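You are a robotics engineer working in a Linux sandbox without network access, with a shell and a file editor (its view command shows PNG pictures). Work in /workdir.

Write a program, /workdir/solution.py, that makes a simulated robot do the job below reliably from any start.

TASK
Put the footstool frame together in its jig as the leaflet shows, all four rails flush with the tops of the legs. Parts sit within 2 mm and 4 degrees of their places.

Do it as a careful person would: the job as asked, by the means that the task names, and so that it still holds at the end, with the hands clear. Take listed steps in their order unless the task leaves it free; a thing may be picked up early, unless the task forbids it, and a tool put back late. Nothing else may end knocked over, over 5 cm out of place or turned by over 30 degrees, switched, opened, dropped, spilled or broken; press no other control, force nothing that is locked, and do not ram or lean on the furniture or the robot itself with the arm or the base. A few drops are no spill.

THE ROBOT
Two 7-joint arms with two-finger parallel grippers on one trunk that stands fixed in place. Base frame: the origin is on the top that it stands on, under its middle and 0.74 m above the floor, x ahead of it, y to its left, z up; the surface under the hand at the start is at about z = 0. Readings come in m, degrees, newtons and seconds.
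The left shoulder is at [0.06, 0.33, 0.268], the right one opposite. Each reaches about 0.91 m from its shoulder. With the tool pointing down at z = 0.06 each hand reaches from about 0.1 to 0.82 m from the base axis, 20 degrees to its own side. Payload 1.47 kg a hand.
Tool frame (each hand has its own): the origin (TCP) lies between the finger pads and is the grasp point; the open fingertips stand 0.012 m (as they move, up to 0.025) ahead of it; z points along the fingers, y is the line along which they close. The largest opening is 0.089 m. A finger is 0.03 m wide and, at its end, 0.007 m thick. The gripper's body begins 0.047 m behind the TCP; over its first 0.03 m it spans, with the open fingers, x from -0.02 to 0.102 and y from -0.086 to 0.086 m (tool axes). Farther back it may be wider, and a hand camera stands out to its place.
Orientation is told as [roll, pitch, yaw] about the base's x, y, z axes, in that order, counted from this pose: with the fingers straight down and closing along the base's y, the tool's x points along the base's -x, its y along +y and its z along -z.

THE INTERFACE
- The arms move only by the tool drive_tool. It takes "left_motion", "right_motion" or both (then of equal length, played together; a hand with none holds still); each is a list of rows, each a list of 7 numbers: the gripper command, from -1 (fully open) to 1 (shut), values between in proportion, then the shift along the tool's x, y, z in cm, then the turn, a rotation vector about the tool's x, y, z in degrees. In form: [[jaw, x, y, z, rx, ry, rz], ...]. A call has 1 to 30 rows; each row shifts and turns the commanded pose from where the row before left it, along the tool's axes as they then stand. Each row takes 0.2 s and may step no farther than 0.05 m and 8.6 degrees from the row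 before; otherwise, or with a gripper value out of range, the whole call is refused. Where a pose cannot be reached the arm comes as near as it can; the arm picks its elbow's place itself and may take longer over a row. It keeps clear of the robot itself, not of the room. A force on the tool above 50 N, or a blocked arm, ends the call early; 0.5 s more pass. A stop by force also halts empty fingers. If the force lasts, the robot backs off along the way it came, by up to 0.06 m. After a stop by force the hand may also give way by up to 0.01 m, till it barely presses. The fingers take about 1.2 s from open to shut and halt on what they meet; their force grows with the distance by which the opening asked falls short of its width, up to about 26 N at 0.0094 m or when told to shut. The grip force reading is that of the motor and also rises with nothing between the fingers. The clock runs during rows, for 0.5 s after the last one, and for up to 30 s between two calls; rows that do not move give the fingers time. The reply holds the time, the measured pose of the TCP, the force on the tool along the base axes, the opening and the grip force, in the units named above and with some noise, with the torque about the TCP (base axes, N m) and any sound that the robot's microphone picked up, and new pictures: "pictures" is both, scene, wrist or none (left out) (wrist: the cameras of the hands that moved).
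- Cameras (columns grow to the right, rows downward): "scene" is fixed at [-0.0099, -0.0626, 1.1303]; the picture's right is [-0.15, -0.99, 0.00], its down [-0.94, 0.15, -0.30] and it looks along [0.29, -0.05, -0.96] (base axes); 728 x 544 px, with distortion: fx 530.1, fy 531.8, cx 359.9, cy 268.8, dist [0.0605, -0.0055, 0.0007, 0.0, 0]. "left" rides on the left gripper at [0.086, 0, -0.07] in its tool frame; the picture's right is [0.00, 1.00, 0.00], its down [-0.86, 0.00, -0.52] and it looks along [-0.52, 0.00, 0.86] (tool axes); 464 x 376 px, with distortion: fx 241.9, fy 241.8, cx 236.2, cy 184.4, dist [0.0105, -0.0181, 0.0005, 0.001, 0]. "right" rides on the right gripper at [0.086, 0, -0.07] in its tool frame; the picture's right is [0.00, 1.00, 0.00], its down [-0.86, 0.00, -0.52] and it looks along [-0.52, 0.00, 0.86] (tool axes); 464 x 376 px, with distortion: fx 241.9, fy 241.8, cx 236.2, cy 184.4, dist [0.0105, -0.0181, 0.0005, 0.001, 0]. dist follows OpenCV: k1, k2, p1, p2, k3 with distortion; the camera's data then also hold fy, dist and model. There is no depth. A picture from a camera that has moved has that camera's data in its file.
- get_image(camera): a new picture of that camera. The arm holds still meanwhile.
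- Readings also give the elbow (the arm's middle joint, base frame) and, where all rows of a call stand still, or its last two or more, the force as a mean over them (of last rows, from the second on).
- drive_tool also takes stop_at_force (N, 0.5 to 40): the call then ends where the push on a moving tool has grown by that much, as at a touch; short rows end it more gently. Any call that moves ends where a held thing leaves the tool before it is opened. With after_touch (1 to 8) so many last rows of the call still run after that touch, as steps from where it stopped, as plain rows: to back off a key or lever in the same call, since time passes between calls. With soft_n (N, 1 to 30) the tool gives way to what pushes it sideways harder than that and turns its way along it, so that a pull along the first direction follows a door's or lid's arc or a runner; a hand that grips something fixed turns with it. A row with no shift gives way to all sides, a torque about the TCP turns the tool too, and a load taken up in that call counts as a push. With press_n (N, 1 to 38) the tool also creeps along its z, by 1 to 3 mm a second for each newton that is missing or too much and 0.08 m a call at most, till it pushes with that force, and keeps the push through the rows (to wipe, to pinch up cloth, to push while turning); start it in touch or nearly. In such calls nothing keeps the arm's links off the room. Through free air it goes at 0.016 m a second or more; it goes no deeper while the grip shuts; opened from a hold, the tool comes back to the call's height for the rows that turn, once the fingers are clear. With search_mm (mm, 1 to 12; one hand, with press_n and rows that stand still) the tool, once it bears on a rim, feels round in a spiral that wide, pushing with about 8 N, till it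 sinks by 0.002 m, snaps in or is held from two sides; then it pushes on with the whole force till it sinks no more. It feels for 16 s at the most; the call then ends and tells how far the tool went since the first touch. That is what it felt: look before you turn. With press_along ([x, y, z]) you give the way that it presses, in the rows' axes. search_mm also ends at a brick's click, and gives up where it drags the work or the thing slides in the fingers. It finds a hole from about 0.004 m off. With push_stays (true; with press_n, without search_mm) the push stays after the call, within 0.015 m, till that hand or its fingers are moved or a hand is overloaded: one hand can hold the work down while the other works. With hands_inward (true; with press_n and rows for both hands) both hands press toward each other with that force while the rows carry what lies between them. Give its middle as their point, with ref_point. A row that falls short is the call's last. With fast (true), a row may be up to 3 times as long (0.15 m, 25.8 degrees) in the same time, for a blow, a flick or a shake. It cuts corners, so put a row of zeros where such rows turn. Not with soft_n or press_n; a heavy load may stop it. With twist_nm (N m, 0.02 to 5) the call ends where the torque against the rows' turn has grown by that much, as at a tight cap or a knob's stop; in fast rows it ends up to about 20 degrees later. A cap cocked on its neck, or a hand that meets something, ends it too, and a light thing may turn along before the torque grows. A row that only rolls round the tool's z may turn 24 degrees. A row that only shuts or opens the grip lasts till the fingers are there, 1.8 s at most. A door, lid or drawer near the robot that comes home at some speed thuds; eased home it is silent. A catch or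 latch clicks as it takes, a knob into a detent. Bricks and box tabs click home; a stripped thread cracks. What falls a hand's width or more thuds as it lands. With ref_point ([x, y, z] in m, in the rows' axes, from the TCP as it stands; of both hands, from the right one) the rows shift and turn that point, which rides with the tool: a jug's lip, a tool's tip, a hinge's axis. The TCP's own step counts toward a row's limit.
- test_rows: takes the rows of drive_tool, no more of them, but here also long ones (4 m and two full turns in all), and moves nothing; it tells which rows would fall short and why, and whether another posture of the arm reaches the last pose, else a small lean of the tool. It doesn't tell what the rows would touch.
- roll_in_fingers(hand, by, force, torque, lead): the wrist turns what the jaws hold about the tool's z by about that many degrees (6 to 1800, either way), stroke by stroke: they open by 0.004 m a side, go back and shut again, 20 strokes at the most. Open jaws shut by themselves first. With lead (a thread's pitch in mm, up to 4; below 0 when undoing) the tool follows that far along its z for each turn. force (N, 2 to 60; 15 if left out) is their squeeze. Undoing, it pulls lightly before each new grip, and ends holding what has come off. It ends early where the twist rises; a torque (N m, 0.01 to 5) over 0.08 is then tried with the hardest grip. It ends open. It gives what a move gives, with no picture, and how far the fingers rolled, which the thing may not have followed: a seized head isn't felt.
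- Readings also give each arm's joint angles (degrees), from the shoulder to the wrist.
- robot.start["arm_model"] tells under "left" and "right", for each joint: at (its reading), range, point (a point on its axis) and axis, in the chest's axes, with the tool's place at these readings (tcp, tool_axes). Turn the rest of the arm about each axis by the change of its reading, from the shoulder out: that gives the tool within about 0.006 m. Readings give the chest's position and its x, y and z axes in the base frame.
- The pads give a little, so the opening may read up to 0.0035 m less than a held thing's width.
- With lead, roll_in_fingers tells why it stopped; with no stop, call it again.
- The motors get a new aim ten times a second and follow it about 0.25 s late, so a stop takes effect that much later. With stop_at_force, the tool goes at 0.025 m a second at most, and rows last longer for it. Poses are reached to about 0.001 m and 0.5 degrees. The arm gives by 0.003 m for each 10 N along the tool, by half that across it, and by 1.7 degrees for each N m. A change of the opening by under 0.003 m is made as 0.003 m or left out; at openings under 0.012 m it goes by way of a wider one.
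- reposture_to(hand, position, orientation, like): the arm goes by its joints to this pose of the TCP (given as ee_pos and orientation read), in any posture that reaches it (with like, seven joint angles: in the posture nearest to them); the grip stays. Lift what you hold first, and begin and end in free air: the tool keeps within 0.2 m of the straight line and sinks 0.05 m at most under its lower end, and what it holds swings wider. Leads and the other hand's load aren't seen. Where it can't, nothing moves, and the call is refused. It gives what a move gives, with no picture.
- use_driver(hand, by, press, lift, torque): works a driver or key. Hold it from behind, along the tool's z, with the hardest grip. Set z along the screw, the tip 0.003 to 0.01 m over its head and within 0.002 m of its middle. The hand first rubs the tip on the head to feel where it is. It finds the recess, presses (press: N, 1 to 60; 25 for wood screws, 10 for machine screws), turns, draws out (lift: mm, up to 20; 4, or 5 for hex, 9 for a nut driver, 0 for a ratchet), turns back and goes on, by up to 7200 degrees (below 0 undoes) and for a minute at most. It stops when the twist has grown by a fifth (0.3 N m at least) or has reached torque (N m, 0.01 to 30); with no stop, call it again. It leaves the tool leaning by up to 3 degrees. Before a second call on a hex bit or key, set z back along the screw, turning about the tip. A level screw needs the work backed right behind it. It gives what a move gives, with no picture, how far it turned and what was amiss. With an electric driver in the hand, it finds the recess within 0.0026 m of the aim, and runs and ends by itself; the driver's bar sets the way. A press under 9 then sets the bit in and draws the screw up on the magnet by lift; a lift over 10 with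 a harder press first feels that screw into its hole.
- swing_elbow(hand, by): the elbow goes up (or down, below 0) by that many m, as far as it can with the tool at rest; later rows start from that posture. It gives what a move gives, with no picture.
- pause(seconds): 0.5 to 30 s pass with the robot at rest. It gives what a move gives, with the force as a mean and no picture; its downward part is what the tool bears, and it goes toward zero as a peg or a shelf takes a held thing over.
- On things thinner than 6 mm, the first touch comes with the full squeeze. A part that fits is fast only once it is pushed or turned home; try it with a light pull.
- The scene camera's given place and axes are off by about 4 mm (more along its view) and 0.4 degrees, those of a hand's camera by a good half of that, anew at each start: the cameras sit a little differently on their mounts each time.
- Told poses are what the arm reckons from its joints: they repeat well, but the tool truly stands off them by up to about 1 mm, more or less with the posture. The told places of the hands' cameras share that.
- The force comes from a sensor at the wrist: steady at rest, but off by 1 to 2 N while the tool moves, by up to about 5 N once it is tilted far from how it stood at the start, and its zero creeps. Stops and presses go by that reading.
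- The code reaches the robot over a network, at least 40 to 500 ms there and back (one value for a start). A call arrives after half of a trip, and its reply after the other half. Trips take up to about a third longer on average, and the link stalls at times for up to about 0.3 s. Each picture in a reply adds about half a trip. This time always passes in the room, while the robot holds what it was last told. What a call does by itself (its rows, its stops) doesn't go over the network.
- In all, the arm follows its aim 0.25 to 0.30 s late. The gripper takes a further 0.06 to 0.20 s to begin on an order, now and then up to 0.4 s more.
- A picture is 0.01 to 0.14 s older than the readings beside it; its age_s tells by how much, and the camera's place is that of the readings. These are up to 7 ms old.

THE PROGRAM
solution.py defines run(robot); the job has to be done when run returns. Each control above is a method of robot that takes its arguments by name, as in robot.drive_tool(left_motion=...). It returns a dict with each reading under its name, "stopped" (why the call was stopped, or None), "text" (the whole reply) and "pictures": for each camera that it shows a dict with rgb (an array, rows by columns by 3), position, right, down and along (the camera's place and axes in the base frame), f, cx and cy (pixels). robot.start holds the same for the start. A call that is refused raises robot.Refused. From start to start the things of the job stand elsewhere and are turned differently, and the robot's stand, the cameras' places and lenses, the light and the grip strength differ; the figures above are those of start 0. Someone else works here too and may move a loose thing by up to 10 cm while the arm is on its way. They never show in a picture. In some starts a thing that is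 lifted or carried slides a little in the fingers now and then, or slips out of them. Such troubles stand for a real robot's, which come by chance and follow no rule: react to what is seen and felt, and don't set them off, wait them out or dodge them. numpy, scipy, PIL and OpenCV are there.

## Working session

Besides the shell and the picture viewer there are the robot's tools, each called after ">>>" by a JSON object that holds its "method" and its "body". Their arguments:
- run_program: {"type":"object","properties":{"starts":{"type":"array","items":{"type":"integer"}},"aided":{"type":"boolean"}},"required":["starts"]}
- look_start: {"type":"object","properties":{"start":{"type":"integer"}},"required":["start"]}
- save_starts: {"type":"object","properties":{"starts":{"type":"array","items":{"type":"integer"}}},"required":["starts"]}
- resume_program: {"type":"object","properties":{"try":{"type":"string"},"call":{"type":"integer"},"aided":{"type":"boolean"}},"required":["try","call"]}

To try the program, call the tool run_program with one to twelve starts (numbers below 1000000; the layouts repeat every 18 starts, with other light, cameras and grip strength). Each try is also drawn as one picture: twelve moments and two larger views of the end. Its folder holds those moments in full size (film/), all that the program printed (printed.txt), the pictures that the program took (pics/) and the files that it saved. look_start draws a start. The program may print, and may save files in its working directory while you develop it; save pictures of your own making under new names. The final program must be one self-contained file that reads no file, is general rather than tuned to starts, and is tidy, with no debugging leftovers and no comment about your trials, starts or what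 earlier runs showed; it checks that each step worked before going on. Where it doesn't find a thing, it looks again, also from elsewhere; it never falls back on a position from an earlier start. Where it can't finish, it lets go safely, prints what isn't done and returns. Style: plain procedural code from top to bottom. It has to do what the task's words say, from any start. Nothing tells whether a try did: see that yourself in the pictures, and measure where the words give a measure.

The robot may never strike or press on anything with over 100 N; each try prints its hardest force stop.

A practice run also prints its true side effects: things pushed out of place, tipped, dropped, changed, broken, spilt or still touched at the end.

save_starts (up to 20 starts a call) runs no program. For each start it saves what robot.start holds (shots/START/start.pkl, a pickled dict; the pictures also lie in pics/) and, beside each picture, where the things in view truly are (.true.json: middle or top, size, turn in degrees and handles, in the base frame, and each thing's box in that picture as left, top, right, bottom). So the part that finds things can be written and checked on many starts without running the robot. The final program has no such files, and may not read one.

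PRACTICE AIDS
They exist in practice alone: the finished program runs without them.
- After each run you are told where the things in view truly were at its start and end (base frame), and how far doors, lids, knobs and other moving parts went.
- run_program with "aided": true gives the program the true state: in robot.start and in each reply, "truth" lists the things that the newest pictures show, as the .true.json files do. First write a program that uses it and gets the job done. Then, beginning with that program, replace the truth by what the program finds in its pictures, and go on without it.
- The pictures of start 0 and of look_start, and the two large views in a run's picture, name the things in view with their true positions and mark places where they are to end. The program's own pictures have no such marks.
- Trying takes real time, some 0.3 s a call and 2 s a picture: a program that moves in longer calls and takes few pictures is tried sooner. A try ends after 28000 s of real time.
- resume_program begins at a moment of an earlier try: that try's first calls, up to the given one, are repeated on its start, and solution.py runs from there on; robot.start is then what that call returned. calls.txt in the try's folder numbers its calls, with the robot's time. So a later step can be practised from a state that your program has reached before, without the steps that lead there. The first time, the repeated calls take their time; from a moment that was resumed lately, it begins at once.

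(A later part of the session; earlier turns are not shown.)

```bash
cd /workdir && ls && wc -l src/*.py && cat build.sh && cat src/0_dev.py src/1_base.py src/2_arm.py
```

```text
build.sh
data.py
kin.py
kin0.py
lib.py
lib0.py
mont.py
p1.py
p2.py
pics
runs
s1.py
s2.py
s3.py
s4.py
shots
solution.py
src
start0
study.py
t1.py
tmp
v1.py
v2.py
v3.py
v4.py
v5.py
   15 src/0_dev.py
  170 src/1_base.py
  291 src/2_arm.py
  356 src/3_vision.py
  189 src/4_plan.py
  386 src/5_task.py
   18 src/t_survey.py
 1425 total
#!/bin/bash
cd /workdir; cat src/0_dev.py src/1_base.py src/2_arm.py src/3_vision.py src/4_plan.py src/5_task.py > solution.py; python -c "import ast;ast.parse(open('solution.py').read())"
import time as _time, pickle as _pickle
_T0=_time.time(); _LOG=[]; _JOB={}
def note(*a):
    t=_JOB['job']['reading']['t'] if 'job' in _JOB else 0
    print('[%.0f|%.0f]'%(t,_time.time()-_T0),*a,flush=True)
def show(p):
    import numpy as np
    from scipy.spatial.transform import Rotation
    return '(%.1f %.1f %.1f | %.2f %.2f %.2f)'%(*(p[:3,3]*1000),*Rotation.from_matrix(p[:3,:3]).as_euler('xyz',degrees=True))
def keep(tag,view,job):
    import copy
    _LOG.append({'tag':tag,'hand':view['hand'],'picture':view['lens'],'reading':job['reading'],'opening':job['reading'][view['hand']+'_gripper_width'],
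      'job':copy.deepcopy({k:v for k,v in job.items() if k not in('robot','reading')})})
def dump():
    _pickle.dump(_LOG,open('log.pkl','wb'))
"""Assemble the footstool frame: legs into the jig, then the long rails, then the short rails.

Lengths are in metres, poses are 4x4 matrices in the base frame. Everything is found with the
hand cameras by fitting the edges of box models to the pictures.
"""
import itertools

import cv2
import numpy as np
from scipy import fft
from scipy.spatial.transform import Rotation

HANDS = ("left", "right")
X, Y, Z = np.eye(3)

LEG_WIDTH, LEG_HEIGHT, SLOT = 0.040, 0.150, 0.0131
RAIL_THICK, RAIL_HEIGHT = 0.012, 0.036
RAIL_LENGTH = {"long": 0.274, "short": 0.214}
NOTCH_AT = {"long": 0.105, "short": 0.075}
JIG_TOP, POCKET_FLOOR, POCKET = 0.025, 0.011, 0.0412
FRAME_TOP = POCKET_FLOOR + LEG_HEIGHT
COUNT = {"leg": 4, "long": 2, "short": 2}


# ---------------------------------------------------------------- poses and shapes

def shift(x=0.0, y=0.0, z=0.0):
    pose = np.eye(4)
    pose[:3, 3] = x, y, z
    return pose


def turn(axis, degrees):
    pose = np.eye(4)
    pose[:3, :3] = Rotation.from_rotvec(np.asarray(axis) * degrees, degrees=True).as_matrix()
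    return pose


def inv(pose):
    return np.linalg.inv(pose)


def moved(pose, points):
    """The points in the parent frame of a pose, or of each pose of a stack."""
    return points @ np.swapaxes(pose[..., :3, :3], -1, -2) + pose[..., None, :3, 3]


def raised(pose, by):
    return shift(z=by) @ pose


def heading(pose):
    return np.degrees(np.arctan2(pose[1, 0], pose[0, 0]))


def rotation_between(a, b):
    """Rotation vector in degrees from pose a to pose b, in the axes of a."""
    return Rotation.from_matrix(a[:3, :3].T @ b[:3, :3]).as_rotvec(degrees=True)


def apart(a, b):
    """Distance and angle in degrees between two poses."""
    return np.linalg.norm(a[:3, 3] - b[:3, 3]), np.linalg.norm(rotation_between(a, b))


def between(a, b, step, degrees):
    """Evenly spaced poses after a, up to and including b."""
    distance, angle = apart(a, b)
    count = max(1, int(np.ceil(max(distance / step, angle / degrees) - 1e-6)))
    share = np.arange(1, count + 1)[:, None] / count
    poses = np.tile(np.eye(4), (count, 1, 1))
    poses[:, :3, :3] = a[:3, :3] @ Rotation.from_rotvec(share * rotation_between(a, b), degrees=True).as_matrix()
    poses[:, :3, 3] = a[:3, 3] + share * (b[:3, 3] - a[:3, 3])
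    return poses


DOWN = turn(Y, 180)


def box(xs, ys, zs):
    return np.sort(np.array([xs, ys, zs], float).T, axis=0)


def inside(boxes, points):
    points = points[..., None, :]
    return ((points > boxes[:, 0]) & (points < boxes[:, 1])).all(-1).any(-1)


def skin(boxes, spacing):
    """Points on the surface of a union of boxes."""
    points = []
    for low, high in boxes:
        axes = [np.linspace(a, b, int(np.ceil((b - a) / spacing)) + 1) for a, b in zip(low, high)]
        points.append(np.stack(np.meshgrid(*axes), -1).reshape(-1, 3))
    points = np.vstack(points)
    return points[~inside(boxes + [[[1e-5], [-1e-5]]], points)]


def make_shape(boxes, spacing):
    """A union of boxes with sample points along its edges."""
    boxes = np.array(boxes)
    cuts = [np.unique(boxes[:, :, k].round(6)) for k in range(3)]
    points, tangents, outwards, edges = [], [], [], []
    for k in range(3):
        u, v = (k + 1) % 3, (k + 2) % 3
        corners = np.array([a * np.eye(3)[u] + b * np.eye(3)[v] for a in (-1, 1) for b in (-1, 1)])
        for (start, end), a, b in itertools.product(zip(cuts[k], cuts[k][1:]), cuts[u], cuts[v]):
            middle = np.zeros(3)
            middle[[k, u, v]] = (start + end) / 2, a, b
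            filled = inside(boxes, middle + 1e-4 * corners)
            if filled.sum() in (1, 3):
                count = max(4, int((end - start) / spacing))
                for along in np.linspace(start + 0.002, end - 0.002, count):
                    middle[k] = along
                    points.append(middle.copy())
                    tangents.append(np.eye(3)[k])
                    outwards.append(-corners[filled].sum(0))
                    edges.append((k, a, b))
    bounds = np.array([boxes[:, 0].min(0), boxes[:, 1].max(0)])
    return {"boxes": boxes, "bounds": bounds, "points": np.array(points), "tangents": np.array(tangents),
            "outwards": np.array(outwards), "edge": np.unique(edges, axis=0, return_inverse=True)[1].ravel()}


def leg_shape():
    side, top = LEG_WIDTH / 2, LEG_HEIGHT / 2
    prongs = [box((a * SLOT / 2, a * side), (b * SLOT / 2, b * side), (-top, top)) for a in (-1, 1) for b in (-1, 1)]
    return make_shape([box((-side, side), (-side, side), (-top, top - RAIL_HEIGHT))] + prongs, 0.005)


def rail_shape(kind):
    """A rail as it sits in the frame: long ones with the notches up, short ones with them down."""
    end, notch, top = RAIL_LENGTH[kind] / 2, NOTCH_AT[kind], RAIL_HEIGHT / 2
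    thick = (-RAIL_THICK / 2, RAIL_THICK / 2)
    spine = box((-end, end), thick, (0, -top if kind == "long" else top))
    spans = [(-end, -notch - SLOT / 2), (SLOT / 2 - notch, notch - SLOT / 2), (notch + SLOT / 2, end)]
    return make_shape([spine] + [box(span, thick, (-top, top)) for span in spans], 0.005)


def jig_shape():
    def strips(end, pocket):
        return [(-end, -pocket - POCKET / 2), (POCKET / 2 - pocket, pocket - POCKET / 2), (pocket + POCKET / 2, end)]
    xs, ys = (-0.12, 0.12), (-0.15, 0.15)
    boxes = [box(xs, ys, (0, POCKET_FLOOR))]
    boxes += [box(strip, ys, (0, JIG_TOP)) for strip in strips(0.12, NOTCH_AT["short"])]
    boxes += [box(xs, strip, (0, JIG_TOP)) for strip in strips(0.15, NOTCH_AT["long"])]
    return make_shape(boxes, 0.005)


SHAPES = {"leg": leg_shape(), "long": rail_shape("long"), "short": rail_shape("short"), "jig": jig_shape(),
          "leaflet": make_shape([box((0, 0.003), (-0.21, 0.21), (0, 0.305))], 0.01)}
LEAFLET_LEAN = 30
LEAFLET_FOOT = box((0, 0.19), (-0.21, 0.21), (-0.005, 0.0))


def fingertip(opening):
    """How far the fingertips stand ahead of the TCP."""
    return np.sqrt(0.055 ** 2 - (opening / 2 - 0.0095) ** 2) - 0.030


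def finger_boxes(opening):
    tip, pad = fingertip(opening), opening / 2
    sections = [(0.015, 0.0, 0.007, 0.0, 0.009), (0.015, 0.0, 0.013, 0.009, 0.045),
                (0.019, -0.001, 0.022, 0.045, 0.058), (0.019, -0.006, 0.046, 0.058, 0.095)]
    return np.array([box((-half, half), (side * (pad + near), side * (pad + far)), (tip - low, tip - high))
                     for side in (-1, 1) for half, near, far, low, high in sections])


PALM = np.array([box((-0.030, 0.030), (-0.052, 0.052), (-0.080, -0.047)),
                 box((-0.055, 0.045), (-0.055, 0.055), (-0.150, -0.080)),
                 box((0.040, 0.104), (-0.015, 0.015), (-0.125, -0.052))])


# ---------------------------------------------------------------- kinematics

def arm_model(start, hand):
    """Joint axes and tool pose of an arm with all joints at zero."""
    model, chest = start["arm_model"][hand], shift(*start["chest position"])
    back, points, axes = np.eye(4), [], []
    for angle, point, axis in zip(model["at"], np.array(model["point"]), np.array(model["axis"])):
        axis = axis / np.linalg.norm(axis)
        points.append(moved(chest @ back, point[None])[0])
        axes.append(back[:3, :3] @ axis)
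        back = back @ shift(*point) @ turn(axis, -angle) @ shift(*-point)
    tool = shift(*model["tcp"])
    tool[:3, :3] = Rotation.from_matrix(np.transpose(model["tool_axes"])).as_matrix()
    return {"points": np.array(points), "axes": np.array(axes), "tool": chest @ back @ tool,
            "limits": np.radians(model["range"]) + np.radians([2, -2])}


def forward(arm, joints):
    """Tool poses, joint points and joint axes for a stack of joint vectors."""
    link = np.tile(np.eye(4), (len(joints), 1, 1))
    points, axes = [], []
    for angle, point, axis in zip(joints.T[:, :, None, None], arm["points"], arm["axes"]):
        points.append(link[:, :3, :3] @ point + link[:, :3, 3])
        axes.append(link[:, :3, :3] @ axis)
        cross = np.cross(np.eye(3), axis)
        step = np.zeros_like(link)
        step[:, :3, :3] = np.eye(3) + np.sin(angle) * cross + (1 - np.cos(angle)) * (cross @ cross)
        step[:, :3, 3] = point - step[:, :3, :3] @ point
        step[:, 3, 3] = 1
        link = link @ step
    return link @ arm["tool"], np.stack(points, 1), np.stack(axes, 1)


def postures(arm, poses, seeds=None):
    """Elbow-up joint angles for a stack of tool poses, and which of the poses they reach."""
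    poses = np.array(poses)
    if seeds is None:
        wrist = poses[:, :3, 3] - 0.2 * poses[:, :3, 2] - arm["points"][0]
        seeds = np.tile([0.0, -0.2, 0.0, 2.1, 0.0, 1.2, 0.0], (len(poses), 1))
        seeds[:, 0] = np.arctan2(wrist[:, 1], wrist[:, 0]) * np.sign(arm["axes"][0, 2])
        tool, _, axes = forward(arm, seeds)
        twist = Rotation.from_matrix(poses[:, :3, :3] @ np.swapaxes(tool[:, :3, :3], 1, 2)).as_rotvec()
        seeds[:, 6] = (twist * axes[:, 6]).sum(1)
    joints = np.array(seeds, float)
    ease = np.array([1, 1, 0.05, 1, 1, 1, 1])
    for _ in range(40):
        tool, points, axes = forward(arm, joints)
        twist = Rotation.from_matrix(poses[:, :3, :3] @ np.swapaxes(tool[:, :3, :3], 1, 2)).as_rotvec()
        error = np.hstack([poses[:, :3, 3] - tool[:, :3, 3], 0.3 * twist])
        reached = np.abs(error).max(1) < 3e-4
        if reached.all():
            break
        slopes = np.concatenate([np.cross(axes, tool[:, None, :3, 3] - points), 0.3 * axes], 2) * ease[:, None]
        step = ease * (slopes @ np.linalg.solve(np.swapaxes(slopes, 1, 2) @ slopes + 1e-4 * np.eye(6),
                                                error[..., None]))[..., 0]
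        step /= np.maximum(1, np.abs(step).max(1, keepdims=True) / 0.3)
        joints = np.clip(joints + step, *arm["limits"].T)
    return joints, reached


def arm_balls(arm, joints):
    """Centres of the balls that cover an arm from its foot to its hand, for a stack of joint vectors."""
    tool, points, axes = forward(arm, joints)
    shoulder, upper, elbow, wrist, flange = (points[:, k] for k in (0, 2, 3, 5, 6))
    tip, ahead, beside, camera = (tool[:, :3, k] for k in (3, 2, 1, 0))
    sticks = [(shoulder * [1, 1, 0.1], shoulder, 6), (shoulder - 0.07 * axes[:, 1], shoulder + 0.07 * axes[:, 1], 4),
              (shoulder, upper, 6), (elbow - 0.06 * axes[:, 3], elbow + 0.06 * axes[:, 3], 3),
              (elbow, wrist - 0.1 * axes[:, 4] * np.sign(arm["axes"][4, 2]), 6),
              (wrist - 0.05 * axes[:, 5], wrist + 0.05 * axes[:, 5], 3), (flange - 0.09 * ahead, flange, 3),
              (tip - 0.09 * ahead - 0.03 * beside, tip - 0.09 * ahead + 0.03 * beside, 2),
              (tip - 0.09 * ahead + 0.06 * camera, tip - 0.025 * ahead, 2)]
    return np.concatenate([np.linspace(a, b, count, axis=1) for a, b, count in sticks], 1)


BALL = 0.052
OVER_PARTS = FRAME_TOP + 0.02
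BASE_BALLS, HAND_BALLS = 10, -4


# ---------------------------------------------------------------- clearance

def distance_to_box(points, bounds):
    over = np.maximum(bounds[0] - points, points - bounds[1])
    return np.linalg.norm(np.maximum(over, 0), axis=-1) + np.minimum(over.max(-1), 0)


def obstacles(job, skip=()):
    """Pose and bounds of everything on the table except the parts to skip."""
    found = [(np.eye(4), box((-0.12, 0.09), (-0.04, 0.04), (0.06, 0.12))),
             (np.eye(4), box((-0.05, 0.05), (-0.05, 0.05), (0.0, 0.07))),
             (shift(z=0.1) @ turn(Y, -10), box((-0.08, 0.025), (-0.04, 0.04), (0.0, 0.9)))]
    found += [(shift(*arm["points"][0, :2]), box((-0.1, 0.06), (-0.06, 0.06), (0, 0.012)))
              for arm in job["arms"].values()]
    if job["jig"] is None:
        return found + [(np.eye(4), box((0.2, 1.0), (-1.0, 1.0), (0.0, 0.22)))]
    found.append((job["jig"], SHAPES["jig"]["bounds"]))
    if job["leaflet"] is None:
        found.append((job["jig"], box((0.22, 0.5), (-0.4, 0.4), (0.0, 0.27))))
    else:
        found.append((job["leaflet"], SHAPES["leaflet"]["bounds"]))
        found.append((job["leaflet"] @ turn(Y, -LEAFLET_LEAN), LEAFLET_FOOT))
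    return found + [(part["pose"], SHAPES[part["kind"]]["bounds"]) for part in job["parts"]
                    if part["state"] != "held" and not any(part is other for other in skip)]


def hand_points(opening):
    fingers = finger_boxes(opening)
    return np.vstack([skin(fingers[[0, 1, 4, 5]], 0.008), skin(fingers[[2, 3, 6, 7]], 0.014), skin(PALM, 0.025)])


def load_points(kind, grip):
    return moved(grip, skin(SHAPES[kind]["bounds"][None], 0.012))


def room_for_points(job, hand, poses, points, skip=()):
    """For each tool pose, the least distance from points riding on the tool to the things around."""
    other = other_hand(hand)
    arm, joints = job["arms"][other], joints_of(job, other)[None]
    bodies = [(shift(*ball), np.zeros((2, 3)), BALL) for ball in arm_balls(arm, joints)[0, :HAND_BALLS]]
    bodies += [(forward(arm, joints)[0][0], bounds, 0.003) for bounds in (*PALM, *finger_boxes(opening_of(job, other)))]
    bodies += [(pose, bounds, 0.0) for pose, bounds in obstacles(job, skip)]
    cloud = moved(np.array(poses), points)
    room = cloud[..., 2].min(1) + 0.004
    centre, radius = cloud.mean(1), np.linalg.norm(points - points.mean(0), axis=1).max()
    for pose, bounds, margin in bodies:
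        near = distance_to_box(moved(inv(pose), centre), bounds) < radius + margin + 0.04
        if near.any():
            room[near] = np.minimum(room[near], distance_to_box(moved(inv(pose), cloud[near]), bounds).min(1) - margin)
    return room


def room_for_arm(job, hand, joints, points):
    """For each joint vector, the least room around the links, and between the tool's points and the arm's base."""
    arm, other = job["arms"][hand], other_hand(hand)
    balls = arm_balls(arm, joints)
    links = balls[:, BASE_BALLS:HAND_BALLS]
    room = links[..., 2].min(1) - BALL
    for pose, bounds in obstacles(job):
        room = np.minimum(room, distance_to_box(moved(inv(pose), links), bounds).min(1) - BALL)
    others = arm_balls(job["arms"][other], joints_of(job, other)[None])[0]
    room = np.minimum(room, np.linalg.norm(links[:, :, None] - others, axis=3).min((1, 2)) - 2 * BALL - 0.01)
    cloud = moved(forward(arm, joints)[0], points[::3])
    own = np.linalg.norm(cloud[:, :, None] - balls[:, None, :BASE_BALLS], axis=3).min((1, 2)) - BALL
    return np.minimum(room, own)


def riders(job, hand):
    """Points of the hand as it is now, and of what it holds."""
    points = hand_points(max(opening_of(job, hand), 0.01))
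    load = job["load"][hand]
    return points if load is None else np.vstack([points, load_points(load["kind"], load["grip"])])


def polyline(poses, step=0.015, degrees=6):
    return np.concatenate([[poses[0]]] + [between(a, b, step, degrees) for a, b in zip(poses, poses[1:])])


def plan_route(job, hand, goal):
    """Waypoints to the goal: up as little as needed, across, and down. None if there is no clear way."""
    arm, start, points = job["arms"][hand], job["aim"][hand], riders(job, hand)
    skip = [job["load"][hand]]
    end_room = room_for_points(job, hand, [start, goal], points, skip)
    low = max(start[2, 3], goal[2, 3])
    if np.linalg.norm((start - goal)[:2, 3]) > 0.03 or apart(start, goal)[1] > 10:
        low = max(low, *(pose[2, 3] + OVER_PARTS - moved(pose, points)[:, 2].min() for pose in (start, goal)))
    for level in low + np.array([0.0, 0.03, 0.06, 0.1, 0.14, 0.19, 0.25, 0.32]):
        ends = [raised(start, level - start[2, 3]), raised(goal, level - goal[2, 3])]
        joints, reached = postures(arm, ends)
        if not reached.all():
            continue
        count = int(np.abs(joints[1] - joints[0]).max() / 0.35) + 2
        swing = list(forward(arm, np.linspace(joints[0], joints[1], count))[0][1:-1])
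        straight = np.array(swing).reshape(-1, 4, 4).copy()
        straight[:, :3, 3] = np.linspace(ends[0][:3, 3], ends[1][:3, 3], count)[1:-1]
        for middle in (list(straight), swing):
            across = [ends[0]] + middle + [ends[1]]
            path = polyline([start] + across + [goal])
            from_ends = np.linalg.norm(path[:, None, :2, 3] - [start[:2, 3], goal[:2, 3]], axis=2)
            wanted = np.minimum(0.02, (np.minimum(end_room, 0.02) * 0.6 - 0.001 + 0.3 * from_ends).min(1))
            if (room_for_points(job, hand, path, points, skip) < wanted).any():
                continue
            sparse = path[::2]
            along, reached = postures(arm, sparse)
            if reached.all() and np.abs(np.diff(along, axis=0)).max(initial=0) < 0.8 \
                    and room_for_arm(job, hand, along, points).min() > 0.004:
                return across + [goal]
    return None


# ---------------------------------------------------------------- moving

def other_hand(hand):
    return HANDS[hand == "left"]


def tool_of(job, hand):
    pose = shift(*job["reading"][hand + "_ee_pos"])
    pose[:3, :3] = Rotation.from_euler("xyz", job["reading"][hand + "_orientation"], degrees=True).as_matrix()
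    return pose @ DOWN


def joints_of(job, hand):
    return np.radians(job["reading"][hand + "_joint angles"])


def opening_of(job, hand):
    return job["reading"][hand + "_gripper_width"]


def force_of(job, hand):
    return np.array(job["reading"][hand + "_wrist_force"])


def rows_through(start, poses, jaw):
    rows = []
    for a, b in zip([start] + list(poses), poses):
        rows.append([float(value) for value in (jaw, *100 * (inv(a) @ b)[:3, 3], *rotation_between(a, b))])
    return rows


def take_reading(job, hand, reply, aim):
    """Keep a reply and the commanded pose; returns whether the hand arrived there."""
    job["reading"] = reply
    distance, angle = apart(tool_of(job, hand), aim)
    arrived = not reply["stopped"] and distance < 0.004 and angle < 1.5
    job["aim"][hand] = aim if arrived else tool_of(job, hand)
    if not arrived: note('not arrived', hand, round(distance * 1000, 1), round(angle, 1), reply["stopped"])  # dev
    return arrived


def drive(job, hand, waypoints, step=0.04, degrees=7.0, **options):
    """Move the tool through the waypoints; returns whether it arrived."""
    poses = [job["aim"][hand]]
    for waypoint in waypoints:
        if waypoint is waypoints[-1] or max(np.divide(apart(poses[-1], waypoint), (1e-4, 0.05))) > 1:
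            poses += list(between(poses[-1], waypoint, step, degrees))
    for first in range(1, len(poses), 30):
        chunk = poses[first:first + 30]
        rows = rows_through(job["aim"][hand], chunk, job["jaw"][hand])
        reply = job["robot"].drive_tool(**{hand + "_motion": rows}, **options)
        if not take_reading(job, hand, reply, chunk[-1]):
            return False
    return True


def in_reach(job, hand, waypoints):
    """Ask the robot whether it can follow the waypoints from where it stands."""
    poses = polyline([job["aim"][hand]] + list(waypoints), 0.5, 90)[1:]
    rows = rows_through(job["aim"][hand], poses, job["jaw"][hand])
    try:
        return "short" not in job["robot"].test_rows(**{hand + "_motion": rows[:30]})["text"]
    except job["robot"].Refused:
        return False


def set_jaw(job, hand, opening):
    """Open the fingers to a width; an opening of zero grips."""
    job["jaw"][hand] = float(np.clip(1 - 2 * opening / 0.0888, -1, 1))
    job["reading"] = job["robot"].drive_tool(**{hand + "_motion": [[job["jaw"][hand], 0, 0, 0, 0, 0, 0]]})


def reposture(job, hand, goal):
    """Go by the joints to the elbow-up posture for a pose; both ends must be high in free air."""
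    joints, reached = postures(job["arms"][hand], [goal])
    if not reached[0]:
        return False
    orientation = Rotation.from_matrix((goal @ DOWN)[:3, :3]).as_euler("xyz", degrees=True)
    try:
        reply = job["robot"].reposture_to(hand=hand, position=goal[:3, 3].tolist(), orientation=orientation.tolist(),
                                          like=np.degrees(joints[0]).tolist())
    except job["robot"].Refused:
        return False
    return take_reading(job, hand, reply, goal)


def travel(job, hand, goal):
    """Go to a pose clear of everything known; returns whether the hand arrived."""
    route = plan_route(job, hand, goal)
    if route is None or not in_reach(job, hand, route):
        return False
    return drive(job, hand, route, step=0.04 if job["load"][hand] is None else 0.03)


def pose_by_base(job, hand, swing, radius, height, twist=0.0, lean=0.0):
    """A tool pose told from the arm's own base; swing is toward the other arm, twist 0 has the camera outermost."""
    base = job["arms"][hand]["points"][0]
    inward = -np.sign(base[1])
    return (shift(*base[:2]) @ turn(Z, inward * swing) @ shift(radius, 0, height) @ turn(Z, 180 + inward * twist)
            @ turn(Y, lean) @ DOWN)
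```

```bash
cd /workdir && cat src/3_vision.py
```

```text
# ---------------------------------------------------------------- pictures

MOUNT = shift(0.086, 0, -0.07) @ turn(Z, 90) @ turn(X, -31.14)
SHADE_AND_HUES = np.float32([[1 / 3, 1 / 3, 1 / 3], [2, -2, 0], [0, 1.3, -1.3]]).T


def make_view(job, hand, picture, opening):
    """A hand camera's picture with its pose and the pixels that the hand itself leaves free."""
    told = shift(*picture["position"])
    told[:3, :3] = Rotation.from_matrix(np.transpose([picture[key] for key in ("right", "down", "along")])).as_matrix()
    rgb = cv2.GaussianBlur(picture["rgb"].astype(np.float32), (0, 0), 0.6)
    tones = np.log(rgb + 10) @ SHADE_AND_HUES
    tones[..., 1:] = cv2.GaussianBlur(tones[..., 1:], (0, 0), 0.8)
    view = {"hand": hand, "lens": picture, "tool": told @ inv(MOUNT), "camera": told @ job["camera_error"][hand],
            "rgb": rgb, "tones": tones, "fingers": finger_boxes(opening), "free": np.zeros(rgb.shape[:2], np.uint8)}
    view["free"][4:-16, 4:-4] = 1
    for bounds in view["fingers"]:
        corners = project(view, moved(view["tool"], skin(bounds[None], 0.01) * [1.1, 1, 1.05]))
        cv2.fillConvexPoly(view["free"], cv2.convexHull(corners.clip(-2000, 2000).astype(np.int32)), 0)
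    field = edge_field(tones) * view["free"]
    view["edges"] = cv2.GaussianBlur(np.float32(np.dstack([field.real, field.imag])), (0, 0), 1.0)
    return view


def project(view, points):
    local = moved(inv(view["camera"]), points)
    depth = np.maximum(local[..., 2], 1e-3)
    x, y, lens = local[..., 0] / depth, local[..., 1] / depth, view["lens"]
    k1, k2, p1, p2 = lens["dist"][:4]
    square = np.minimum(x * x + y * y, 3)
    gain = 1 + k1 * square + k2 * square ** 2 + 2 * np.clip(p1 * y + p2 * x, -0.01, 0.01)
    return np.stack([lens["f"] * (x * gain + p2 * square) + lens["cx"],
                     lens["fy"] * (y * gain + p1 * square) + lens["cy"]], -1)


def sample(image, pixels, mode=cv2.INTER_LINEAR):
    return cv2.remap(image, pixels.clip(-9, 9999).astype(np.float32), None, mode)


def as_complex(vectors):
    return vectors[..., 0] + 1j * vectors[..., 1]


def edge_field(tones):
    """For each pixel the edge's normal as a squared complex number, about 1 long where the edge is clear."""
    gx, gy = (cv2.Sobel(tones, cv2.CV_32F, dx, 1 - dx, scale=1 / 8) for dx in (1, 0))
    energy = (gx * gx + gy * gy).sum(2)
    return ((gx + 1j * gy) ** 2).sum(2) / (0.5 * energy + cv2.GaussianBlur(energy, (0, 0), 2) + 0.025 ** 2)


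# ---------------------------------------------------------------- fitting edges

def in_sight(view, kind, pose):
    pixels = project(view, moved(pose, SHAPES[kind]["points"][::7]))
    return ((pixels > 0) & (pixels < view["free"].shape[::-1])).all(1).any()


def hidden(points, eye, pose, boxes, margin):
    """Which points a body hides from the eye."""
    local = moved(inv(pose), points)[:, None]
    rays = moved(inv(pose), eye[None]) - local + 1e-12
    a, b = (boxes[:, 0] - margin - local) / rays, (boxes[:, 1] + margin - local) / rays
    enter, leave = np.minimum(a, b).max(2), np.maximum(a, b).min(2)
    return ((enter < leave) & (leave > 0) & (enter < 1)).any(1)


def visible_edges(view, kind, pose, others):
    """Index, pixel and pixel step along the edge of each edge point in sight."""
    shape, eye = SHAPES[kind], view["camera"][:3, 3]
    points = moved(pose, shape["points"])
    pixels = project(view, points)
    index = np.nonzero(((pixels > 5) & (pixels < np.subtract(view["free"].shape[::-1], (6, 18)))).all(1))[0]
    bodies = [(pose, shape["boxes"], -5e-5), (view["tool"], view["fingers"], 0.0003)]
    for body in bodies + [(at, SHAPES[other]["boxes"], 0.002) for other, at in others]:
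        index = index[~hidden(points[index], eye, *body)]
    steps = project(view, points[index] + 0.005 * shape["tangents"][index] @ pose[:3, :3].T) - pixels[index]
    return index, as_complex(pixels[index]), as_complex(steps)


def clear_edges(view, kind, pose, others):
    """The edge points in sight that have no other edge close beside them, with their normals in the picture."""
    index, pixels, steps = visible_edges(view, kind, pose, others)
    along = steps / (np.abs(steps) + 1e-9)
    offsets = (pixels[None] - pixels[:, None]) / along[:, None]
    edge = SHAPES[kind]["edge"][index]
    crowded = ((np.abs(offsets.imag) < 2.2) & (np.abs(offsets.real) < 0.7 * np.abs(steps))
               & (np.abs((along[None] / along[:, None]).real) > 0.85) & (edge[None] != edge[:, None]))
    keep = ~crowded.any(1) & (np.abs(steps) > 0.7)
    if kind == "jig":
        keep &= SHAPES[kind]["points"][index, 2] > JIG_TOP - 1e-4
    return index[keep], pixels[keep], 1j * along[keep]


def find_edges(view, pixels, normals, reach):
    """Along each normal, the offset of the best edge nearby, its contrast, and which side is the brighter."""
    offsets = np.arange(-reach - 1.5, reach + 1.6, 0.5)
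    profile = 0
    for aside in (-0.8, 0, 0.8):
        spots = pixels[:, None] + normals[:, None] * (offsets + 1j * aside)
        profile = profile + sample(view["rgb"], np.dstack([spots.real, spots.imag]), cv2.INTER_CUBIC) / 3
    slope = profile[:, 2:] - profile[:, :-2]
    contrast = np.linalg.norm(slope @ (SHADE_AND_HUES * [1.7, 1.3, 1.3]), axis=2) / (profile.mean((1, 2))[:, None] + 25)
    before, here, after = contrast[:, :-2], contrast[:, 1:-1], contrast[:, 2:]
    peaks = np.where((here >= before) & (here > after), here, 0)
    best = np.arange(len(pixels)), (np.sqrt(peaks) * np.exp(-0.7 * (offsets[2:-2] / reach) ** 2)).argmax(1)
    fine = 0.25 * (before - after)[best] / np.minimum((before - 2 * here + after)[best], -1e-9)
    return offsets[2:-2][best[1]] + fine.clip(-0.5, 0.5), peaks[best], np.sign(slope[:, 1:-1].sum(2)[best])


def best_match(views, kind, poses):
    """Of a stack of similar poses, the one whose edges run best along the edges in the pictures."""
    shape, score = SHAPES[kind], np.zeros(len(poses))
    for view in views:
        if not in_sight(view, kind, poses[0]):
            continue
        shown = ~hidden(moved(poses[0], shape["points"]), view["camera"][:3, 3], poses[0], shape["boxes"], -5e-5)
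        points, tangents, edges = (shape[key][shown][::2] for key in ("points", "tangents", "edge"))
        weights = np.bincount(edges)[edges] ** -0.4
        steps = as_complex(project(view, moved(poses[0], points + 0.002 * tangents)) - project(view, moved(poses[0], points)))
        seen = as_complex(sample(view["edges"], project(view, moved(poses, points))))
        score += (seen / np.exp(2j * np.angle(1j * steps))).real @ weights
    return poses[score.argmax()]


def twist(values):
    """A small shift in metres and turn in degrees as a pose."""
    pose = shift(*values[:3])
    pose[:3, :3] = Rotation.from_rotvec(values[3:6], degrees=True).as_matrix()
    return pose


def fit_edges(views, bodies, move, spreads, others=(), reaches=(3, 2, 1.5)):
    """Fit values, expected within their spreads of zero, so that the bodies, moved by move(view, values), lie on
    the pictures' edges. Returns the values, the share of edge points that found an edge, and how many are in sight.
    One more value, fitted along, is how far blur pushes every edge toward its brighter side."""
    spreads = np.append(spreads, 0.2)
    scaled, share, count = np.zeros(len(spreads)), 0.0, 0
    nudges = np.vstack([np.zeros(len(spreads)), 1e-3 * np.eye(len(spreads))[:-1]])
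    for reach in reaches:
        slopes, gaps, trusts, edges = [], [], [], []
        for view in views:
            if not any(in_sight(view, *body) for body in bodies):
                continue
            moves = np.array([move(view, values[:-1]) for values in (scaled + nudges) * spreads])
            for number, (kind, pose) in enumerate(bodies):
                rest = [(other, moves[0] @ at) for other, at in bodies if at is not pose]
                index, pixels, normals = clear_edges(view, kind, moves[0] @ pose, rest + list(others))
                if len(index) < 8:
                    continue
                offsets, contrast, brighter = find_edges(view, pixels, normals, reach)
                across = (as_complex(project(view, moved(moves @ pose, SHAPES[kind]["points"][index]))) / normals).real
                slopes.append(np.column_stack([(across[1:] - across[0]).T / 1e-3, brighter * spreads[-1]]))
                gaps.append(offsets - brighter * spreads[-1] * scaled[-1])
                trusts.append(np.clip(contrast / 0.04 - 0.7, 0, 1))
                edges.append(SHAPES[kind]["edge"][index] + 100 * number)
        if not slopes:
            return np.zeros(len(spreads) - 1), 0.0, 0
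        slopes, gaps, trusts, edges = map(np.concatenate, (slopes, gaps, trusts, edges))
        step = np.zeros(len(spreads))
        for width in reach * np.array([1, 0.7, 0.5, 0.35, 0.3, 0.3]):
            weights = trusts / (1 + ((gaps - slopes @ step) / width) ** 2) ** 2
            step = np.linalg.solve(slopes.T @ (slopes * weights[:, None]) + np.eye(len(step)),
                                   slopes.T @ (weights * gaps) - scaled)
        scaled += step
        share = np.average(trusts * (np.abs(gaps - slopes @ step) < 0.8), weights=np.bincount(edges)[edges] ** -0.4)
        count = len(gaps)
    return (scaled * spreads)[:-1], share, count


def about(frame, values):
    """A small move, told in a frame, as it acts in the base frame."""
    return frame @ twist(values) @ inv(frame)


def refine(views, kind, pose, spreads, others=(), reaches=(3, 2, 1.5), frame=None):
    """A pose fitted to the pictures, with its share and count of edge points. The spreads hold in the frame given,
    or else along the base's axes at the pose."""
    frame = shift(*pose[:3, 3]) if frame is None else frame
    values, share, count = fit_edges(views, [(kind, pose)], lambda _, change: about(frame, change), spreads, others, reaches)
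    return about(frame, values) @ pose, share, count


ON_TABLE = (0.005, 0.005, 0.0005, 0.05, 0.05, 4)


def locate(job, view):
    """Correct a view's pose so that the jig and what sits in it appear where they are known to be."""
    fixed = [("jig", job["jig"])] + [(part["kind"], part["pose"]) for part in job["parts"] if part["state"] == "seated"]
    others = [(part["kind"], part["pose"]) for part in job["parts"] if part["state"] in ("loose", "held")]
    values, share, count = fit_edges([view], fixed, lambda _, change: inv(about(view["tool"], change)),
                                     (0.001, 0.001, 0.001, 0.1, 0.1, 0.15), others)
    if share < 0.5 or count < 40:
        return False
    correction = about(view["tool"], values)
    view["tool"], view["camera"] = correction @ view["tool"], correction @ view["camera"]
    note('locate', (values * [1e3, 1e3, 1e3, 1, 1, 1]).round(2), round(share, 2), count)  # dev
    return True


def bodies_of(job, but):
    """Kind and pose of all known things that may hide the given one."""
    bodies = [(kind, job[kind]) for kind in ("jig", "leaflet") if job[kind] is not None and kind != but]
    return bodies + [(part["kind"], part["pose"]) for part in job["parts"] if part is not but and part["state"] != "lost"]


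# ---------------------------------------------------------------- finding things on the table

CELL = 0.003
TABLE = np.array([[-0.06, -0.8], [0.78, 0.8]])


def level_map(views, height, area, channels=slice(3)):
    """The edges of all views drawn onto a level plane, where only those at that height agree."""
    xs, ys = (np.arange(low, high, CELL) for low, high in area.T)
    grid = np.dstack(np.broadcast_arrays(xs[None], ys[:, None], height))
    total, weight = 0, 0.5
    for view in views:
        pixels = project(view, grid)
        free = cv2.erode(sample(view["free"], pixels, cv2.INTER_NEAREST), np.ones((3, 3)))
        trust = free * np.minimum(1, 0.5 / np.linalg.norm(grid - view["camera"][:3, 3], axis=2)) ** 3
        total = total + edge_field(sample(view["tones"], pixels)[..., channels]) * trust
        weight = weight + trust
    return (total / weight).astype(np.complex64)


def guesses(field, area, kind, rest, yaws, count, side=1):
    """The poses at which the outline of a shape's top (side 1) or bottom (side -1) best matches a level map."""
    shape = SHAPES[kind]
    points, tangents = moved(rest, shape["points"]), shape["tangents"] @ rest[:3, :3].T
    top = side * points[:, 2] > (side * points[:, 2]).max() - 1e-4
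    weights = np.bincount(shape["edge"][top])[shape["edge"][top]] ** -0.4
    size = [fft.next_fast_len(length + 75) for length in field.shape]
    spectrum = fft.fft2(field, size)
    best, best_yaw = np.zeros(field.shape, np.float32), np.zeros(field.shape)
    for yaw in yaws:
        spin = np.exp(1j * np.radians(yaw))
        cells = np.round(as_complex(points[top]) * spin / CELL)
        pattern = np.zeros(size, np.complex64)
        np.add.at(pattern, (cells.imag.astype(int), cells.real.astype(int)),
                  (1j * as_complex(tangents[top]) * spin) ** 2 * weights / weights.sum())
        score = fft.ifft2(spectrum * fft.fft2(pattern).conj()).real[:len(field), :field.shape[1]]
        best_yaw[score > best] = yaw
        best = np.maximum(best, score)
    rows, columns = np.nonzero((best == cv2.dilate(best, np.ones((7, 7)))) & (best > 0.1))
    order = np.argsort(-best[rows, columns])[:count]
    return [shift(*(area[0] + CELL * np.array([column, row]))) @ turn(Z, best_yaw[row, column]) @ rest
            for row, column in zip(rows[order], columns[order])]


def find_jig(job, views):
    """Find the jig, and with it how each camera sits on its mount."""
    def move(view, values):
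        error = values[6:12] if view["hand"] == "left" else values[12:]
        return inv(about(view["camera"], error)) @ about(guess, values)

    spreads = ON_TABLE + (0.002, 0.002, 0.003, 0.2, 0.2, 0.25) * 2
    for guess in guesses(level_map(views, JIG_TOP, TABLE), TABLE, "jig", np.eye(4), np.arange(-90, 90, 2.5), 3):
        values, share, count = fit_edges(views, [("jig", guess)], move, spreads, reaches=(4, 3, 2, 1.5))
        if share > 0.6 and count > 500:
            job["jig"] = guess @ twist(values)
            job["camera_error"] = {"left": twist(values[6:12]), "right": twist(values[12:])}
            for view in views:
                view["camera"] = view["camera"] @ job["camera_error"][view["hand"]]
            note('jig', show(job["jig"]), round(share, 2), *map(show, job["camera_error"].values()))  # dev
            return


def find_leaflet(views):
    """The leaflet's board, from its lower edge and then its two sloping sides."""
    field, rest = level_map(views, 0.005, TABLE, slice(1, 3)), shift(z=0.005) @ turn(Y, LEAFLET_LEAN)
    slides = np.array([shift(x, y) @ turn(Z, yaw) @ rest for y in steps(0.09, 0.004)
                       for x in steps(0.003, 0.003) for yaw in steps(0.7, 0.7)])
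    fits = [refine(views, "leaflet", best_match(views, "leaflet", guess @ slides), ON_TABLE)
            for guess in guesses(field, TABLE, "leaflet", np.eye(4), np.arange(-40, 41, 1.5), 5, side=-1)]
    pose, share, count = max(fits, key=lambda fit: fit[1] ** 2 * fit[2], default=(None, 0, 0))
    note('leaflet', show(pose), round(share, 2), count)  # dev
    return pose if share > 0.6 and count > 150 else None


RESTS = {"leg": [(shift(z=LEG_HEIGHT / 2), 90, 7.5), (shift(z=LEG_WIDTH / 2) @ turn(Y, 90), 180, 4)],
         "long": [(shift(z=RAIL_HEIGHT / 2), 180, 2), (shift(z=RAIL_THICK / 2) @ turn(X, 90), 180, 2)],
         "short": [(shift(z=RAIL_HEIGHT / 2), 180, 2.5), (shift(z=RAIL_THICK / 2) @ turn(X, 90), 180, 2.5)]}


WOOD_TONES = {"leg": (0.55, -0.20, -0.13), "long": (0.45, 0.01, 0.07), "short": (0.03, 0.11, -0.07), None: (0, 0, 0)}


def wood_of(views, kind, pose, others):
    """The kind of part whose wood the top of this pose shows, judged against the table round it."""
    shape, found = SHAPES[kind], []
    points = moved(pose, shape["points"] - 0.003 * shape["outwards"])
    points = points[points[:, 2] > points[:, 2].max() - 0.002] + 0.0035 * Z
    ring = (np.exp(1j * np.linspace(0, 2 * np.pi, 60)) * np.array([[0.05], [0.08], [0.11]])).ravel()
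    ring = np.column_stack([ring.real, ring.imag, 0 * ring.real]) + pose[:3, 3] * [1, 1, 0]
    for view in views:
        tones = []
        for spots in (points, ring):
            pixels = project(view, spots)[None]
            shown = sample(view["free"], pixels, cv2.INTER_NEAREST)[0] > 0
            for other, at in others:
                shown[shown] = ~hidden(spots[shown], view["camera"][:3, 3], at, SHAPES[other]["bounds"][None], 0.002)
            tones.append(sample(view["tones"], pixels)[0, shown])
        if min(map(len, tones)) > 20:
            found.append(np.median(tones[0], axis=0) - np.median(tones[1], axis=0))
    tone = np.median(found, axis=0) if found else np.zeros(3)
    return min(WOOD_TONES, key=lambda wood: np.linalg.norm((tone - WOOD_TONES[wood]) * [0.3, 1, 1]))


def overlaps(kind, pose, others):
    points = moved(pose, skin(SHAPES[kind]["bounds"][None] + [[0.004], [-0.004]], 0.01))
    return any(distance_to_box(moved(inv(at), points), SHAPES[other]["bounds"]).min() < 0.001 or
               other == "leaflet" and inside(BEHIND_LEAFLET, moved(inv(at), points)).any() for other, at in others)


BEHIND_LEAFLET = box((0, 0.2), (-0.2, 0.2), (-0.1, 0.3))[None]


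def steps(limit, step):
    """Values from -limit to limit, the smallest first."""
    return sorted(np.arange(-round(limit / step), round(limit / step) + 1) * step, key=abs)


def slid_to_match(views, kind, pose):
    """The pose moved on the table, first across and then along the part, to where it matches best."""
    along = pose[:3, 2 if kind == "leg" else 0]
    if abs(along[2]) > 0.7:
        return pose
    across = np.cross(Z, along)
    pose = best_match(views, kind, np.array([shift(*(slide * across)) @ about(shift(*pose[:3, 3]), (0, 0, 0, 0, 0, yaw)) @ pose
                                             for slide in steps(0.015, 0.0015) for yaw in steps(3, 1)]))
    return best_match(views, kind, np.array([shift(*(slide * along)) @ pose for slide in steps(0.021, 0.0015)]))


def find_parts(views, kind, area, others, count):
    """Poses of up to so many parts of a kind that stand or lie on the table beside the known things."""
    ground, fits = level_map(views, 0.0, area), []
    for rest, period, step in RESTS[kind]:
        height = 2 * rest[2, 3]
        upright_leg = height > 0.1
        field = level_map(views, height, area) + (0 if upright_leg else 0.6 * ground)
        fitted = 0
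        for guess in guesses(field, area, kind, rest, np.arange(0, period, step), 80):
            if fitted > 3 * count or overlaps(kind, guess, others) or wood_of(views, kind, guess, others) != kind:
                continue
            fitted += 1
            for pose in [guess] if upright_leg else [guess, guess @ turn(X, 180)]:
                pose, share, points = refine(views, kind, slid_to_match(views, kind, pose), ON_TABLE, others)
                fits.append((share * points / (points + 30), pose))
    found = []
    for share, pose in sorted(fits, key=lambda fit: -fit[0]):
        if share > 0.4 and len(found) < count and not overlaps(kind, pose, [(kind, at) for at in found]):
            found.append(pose)
            note('found', kind, show(pose), round(share, 2))  # dev
    return found
```

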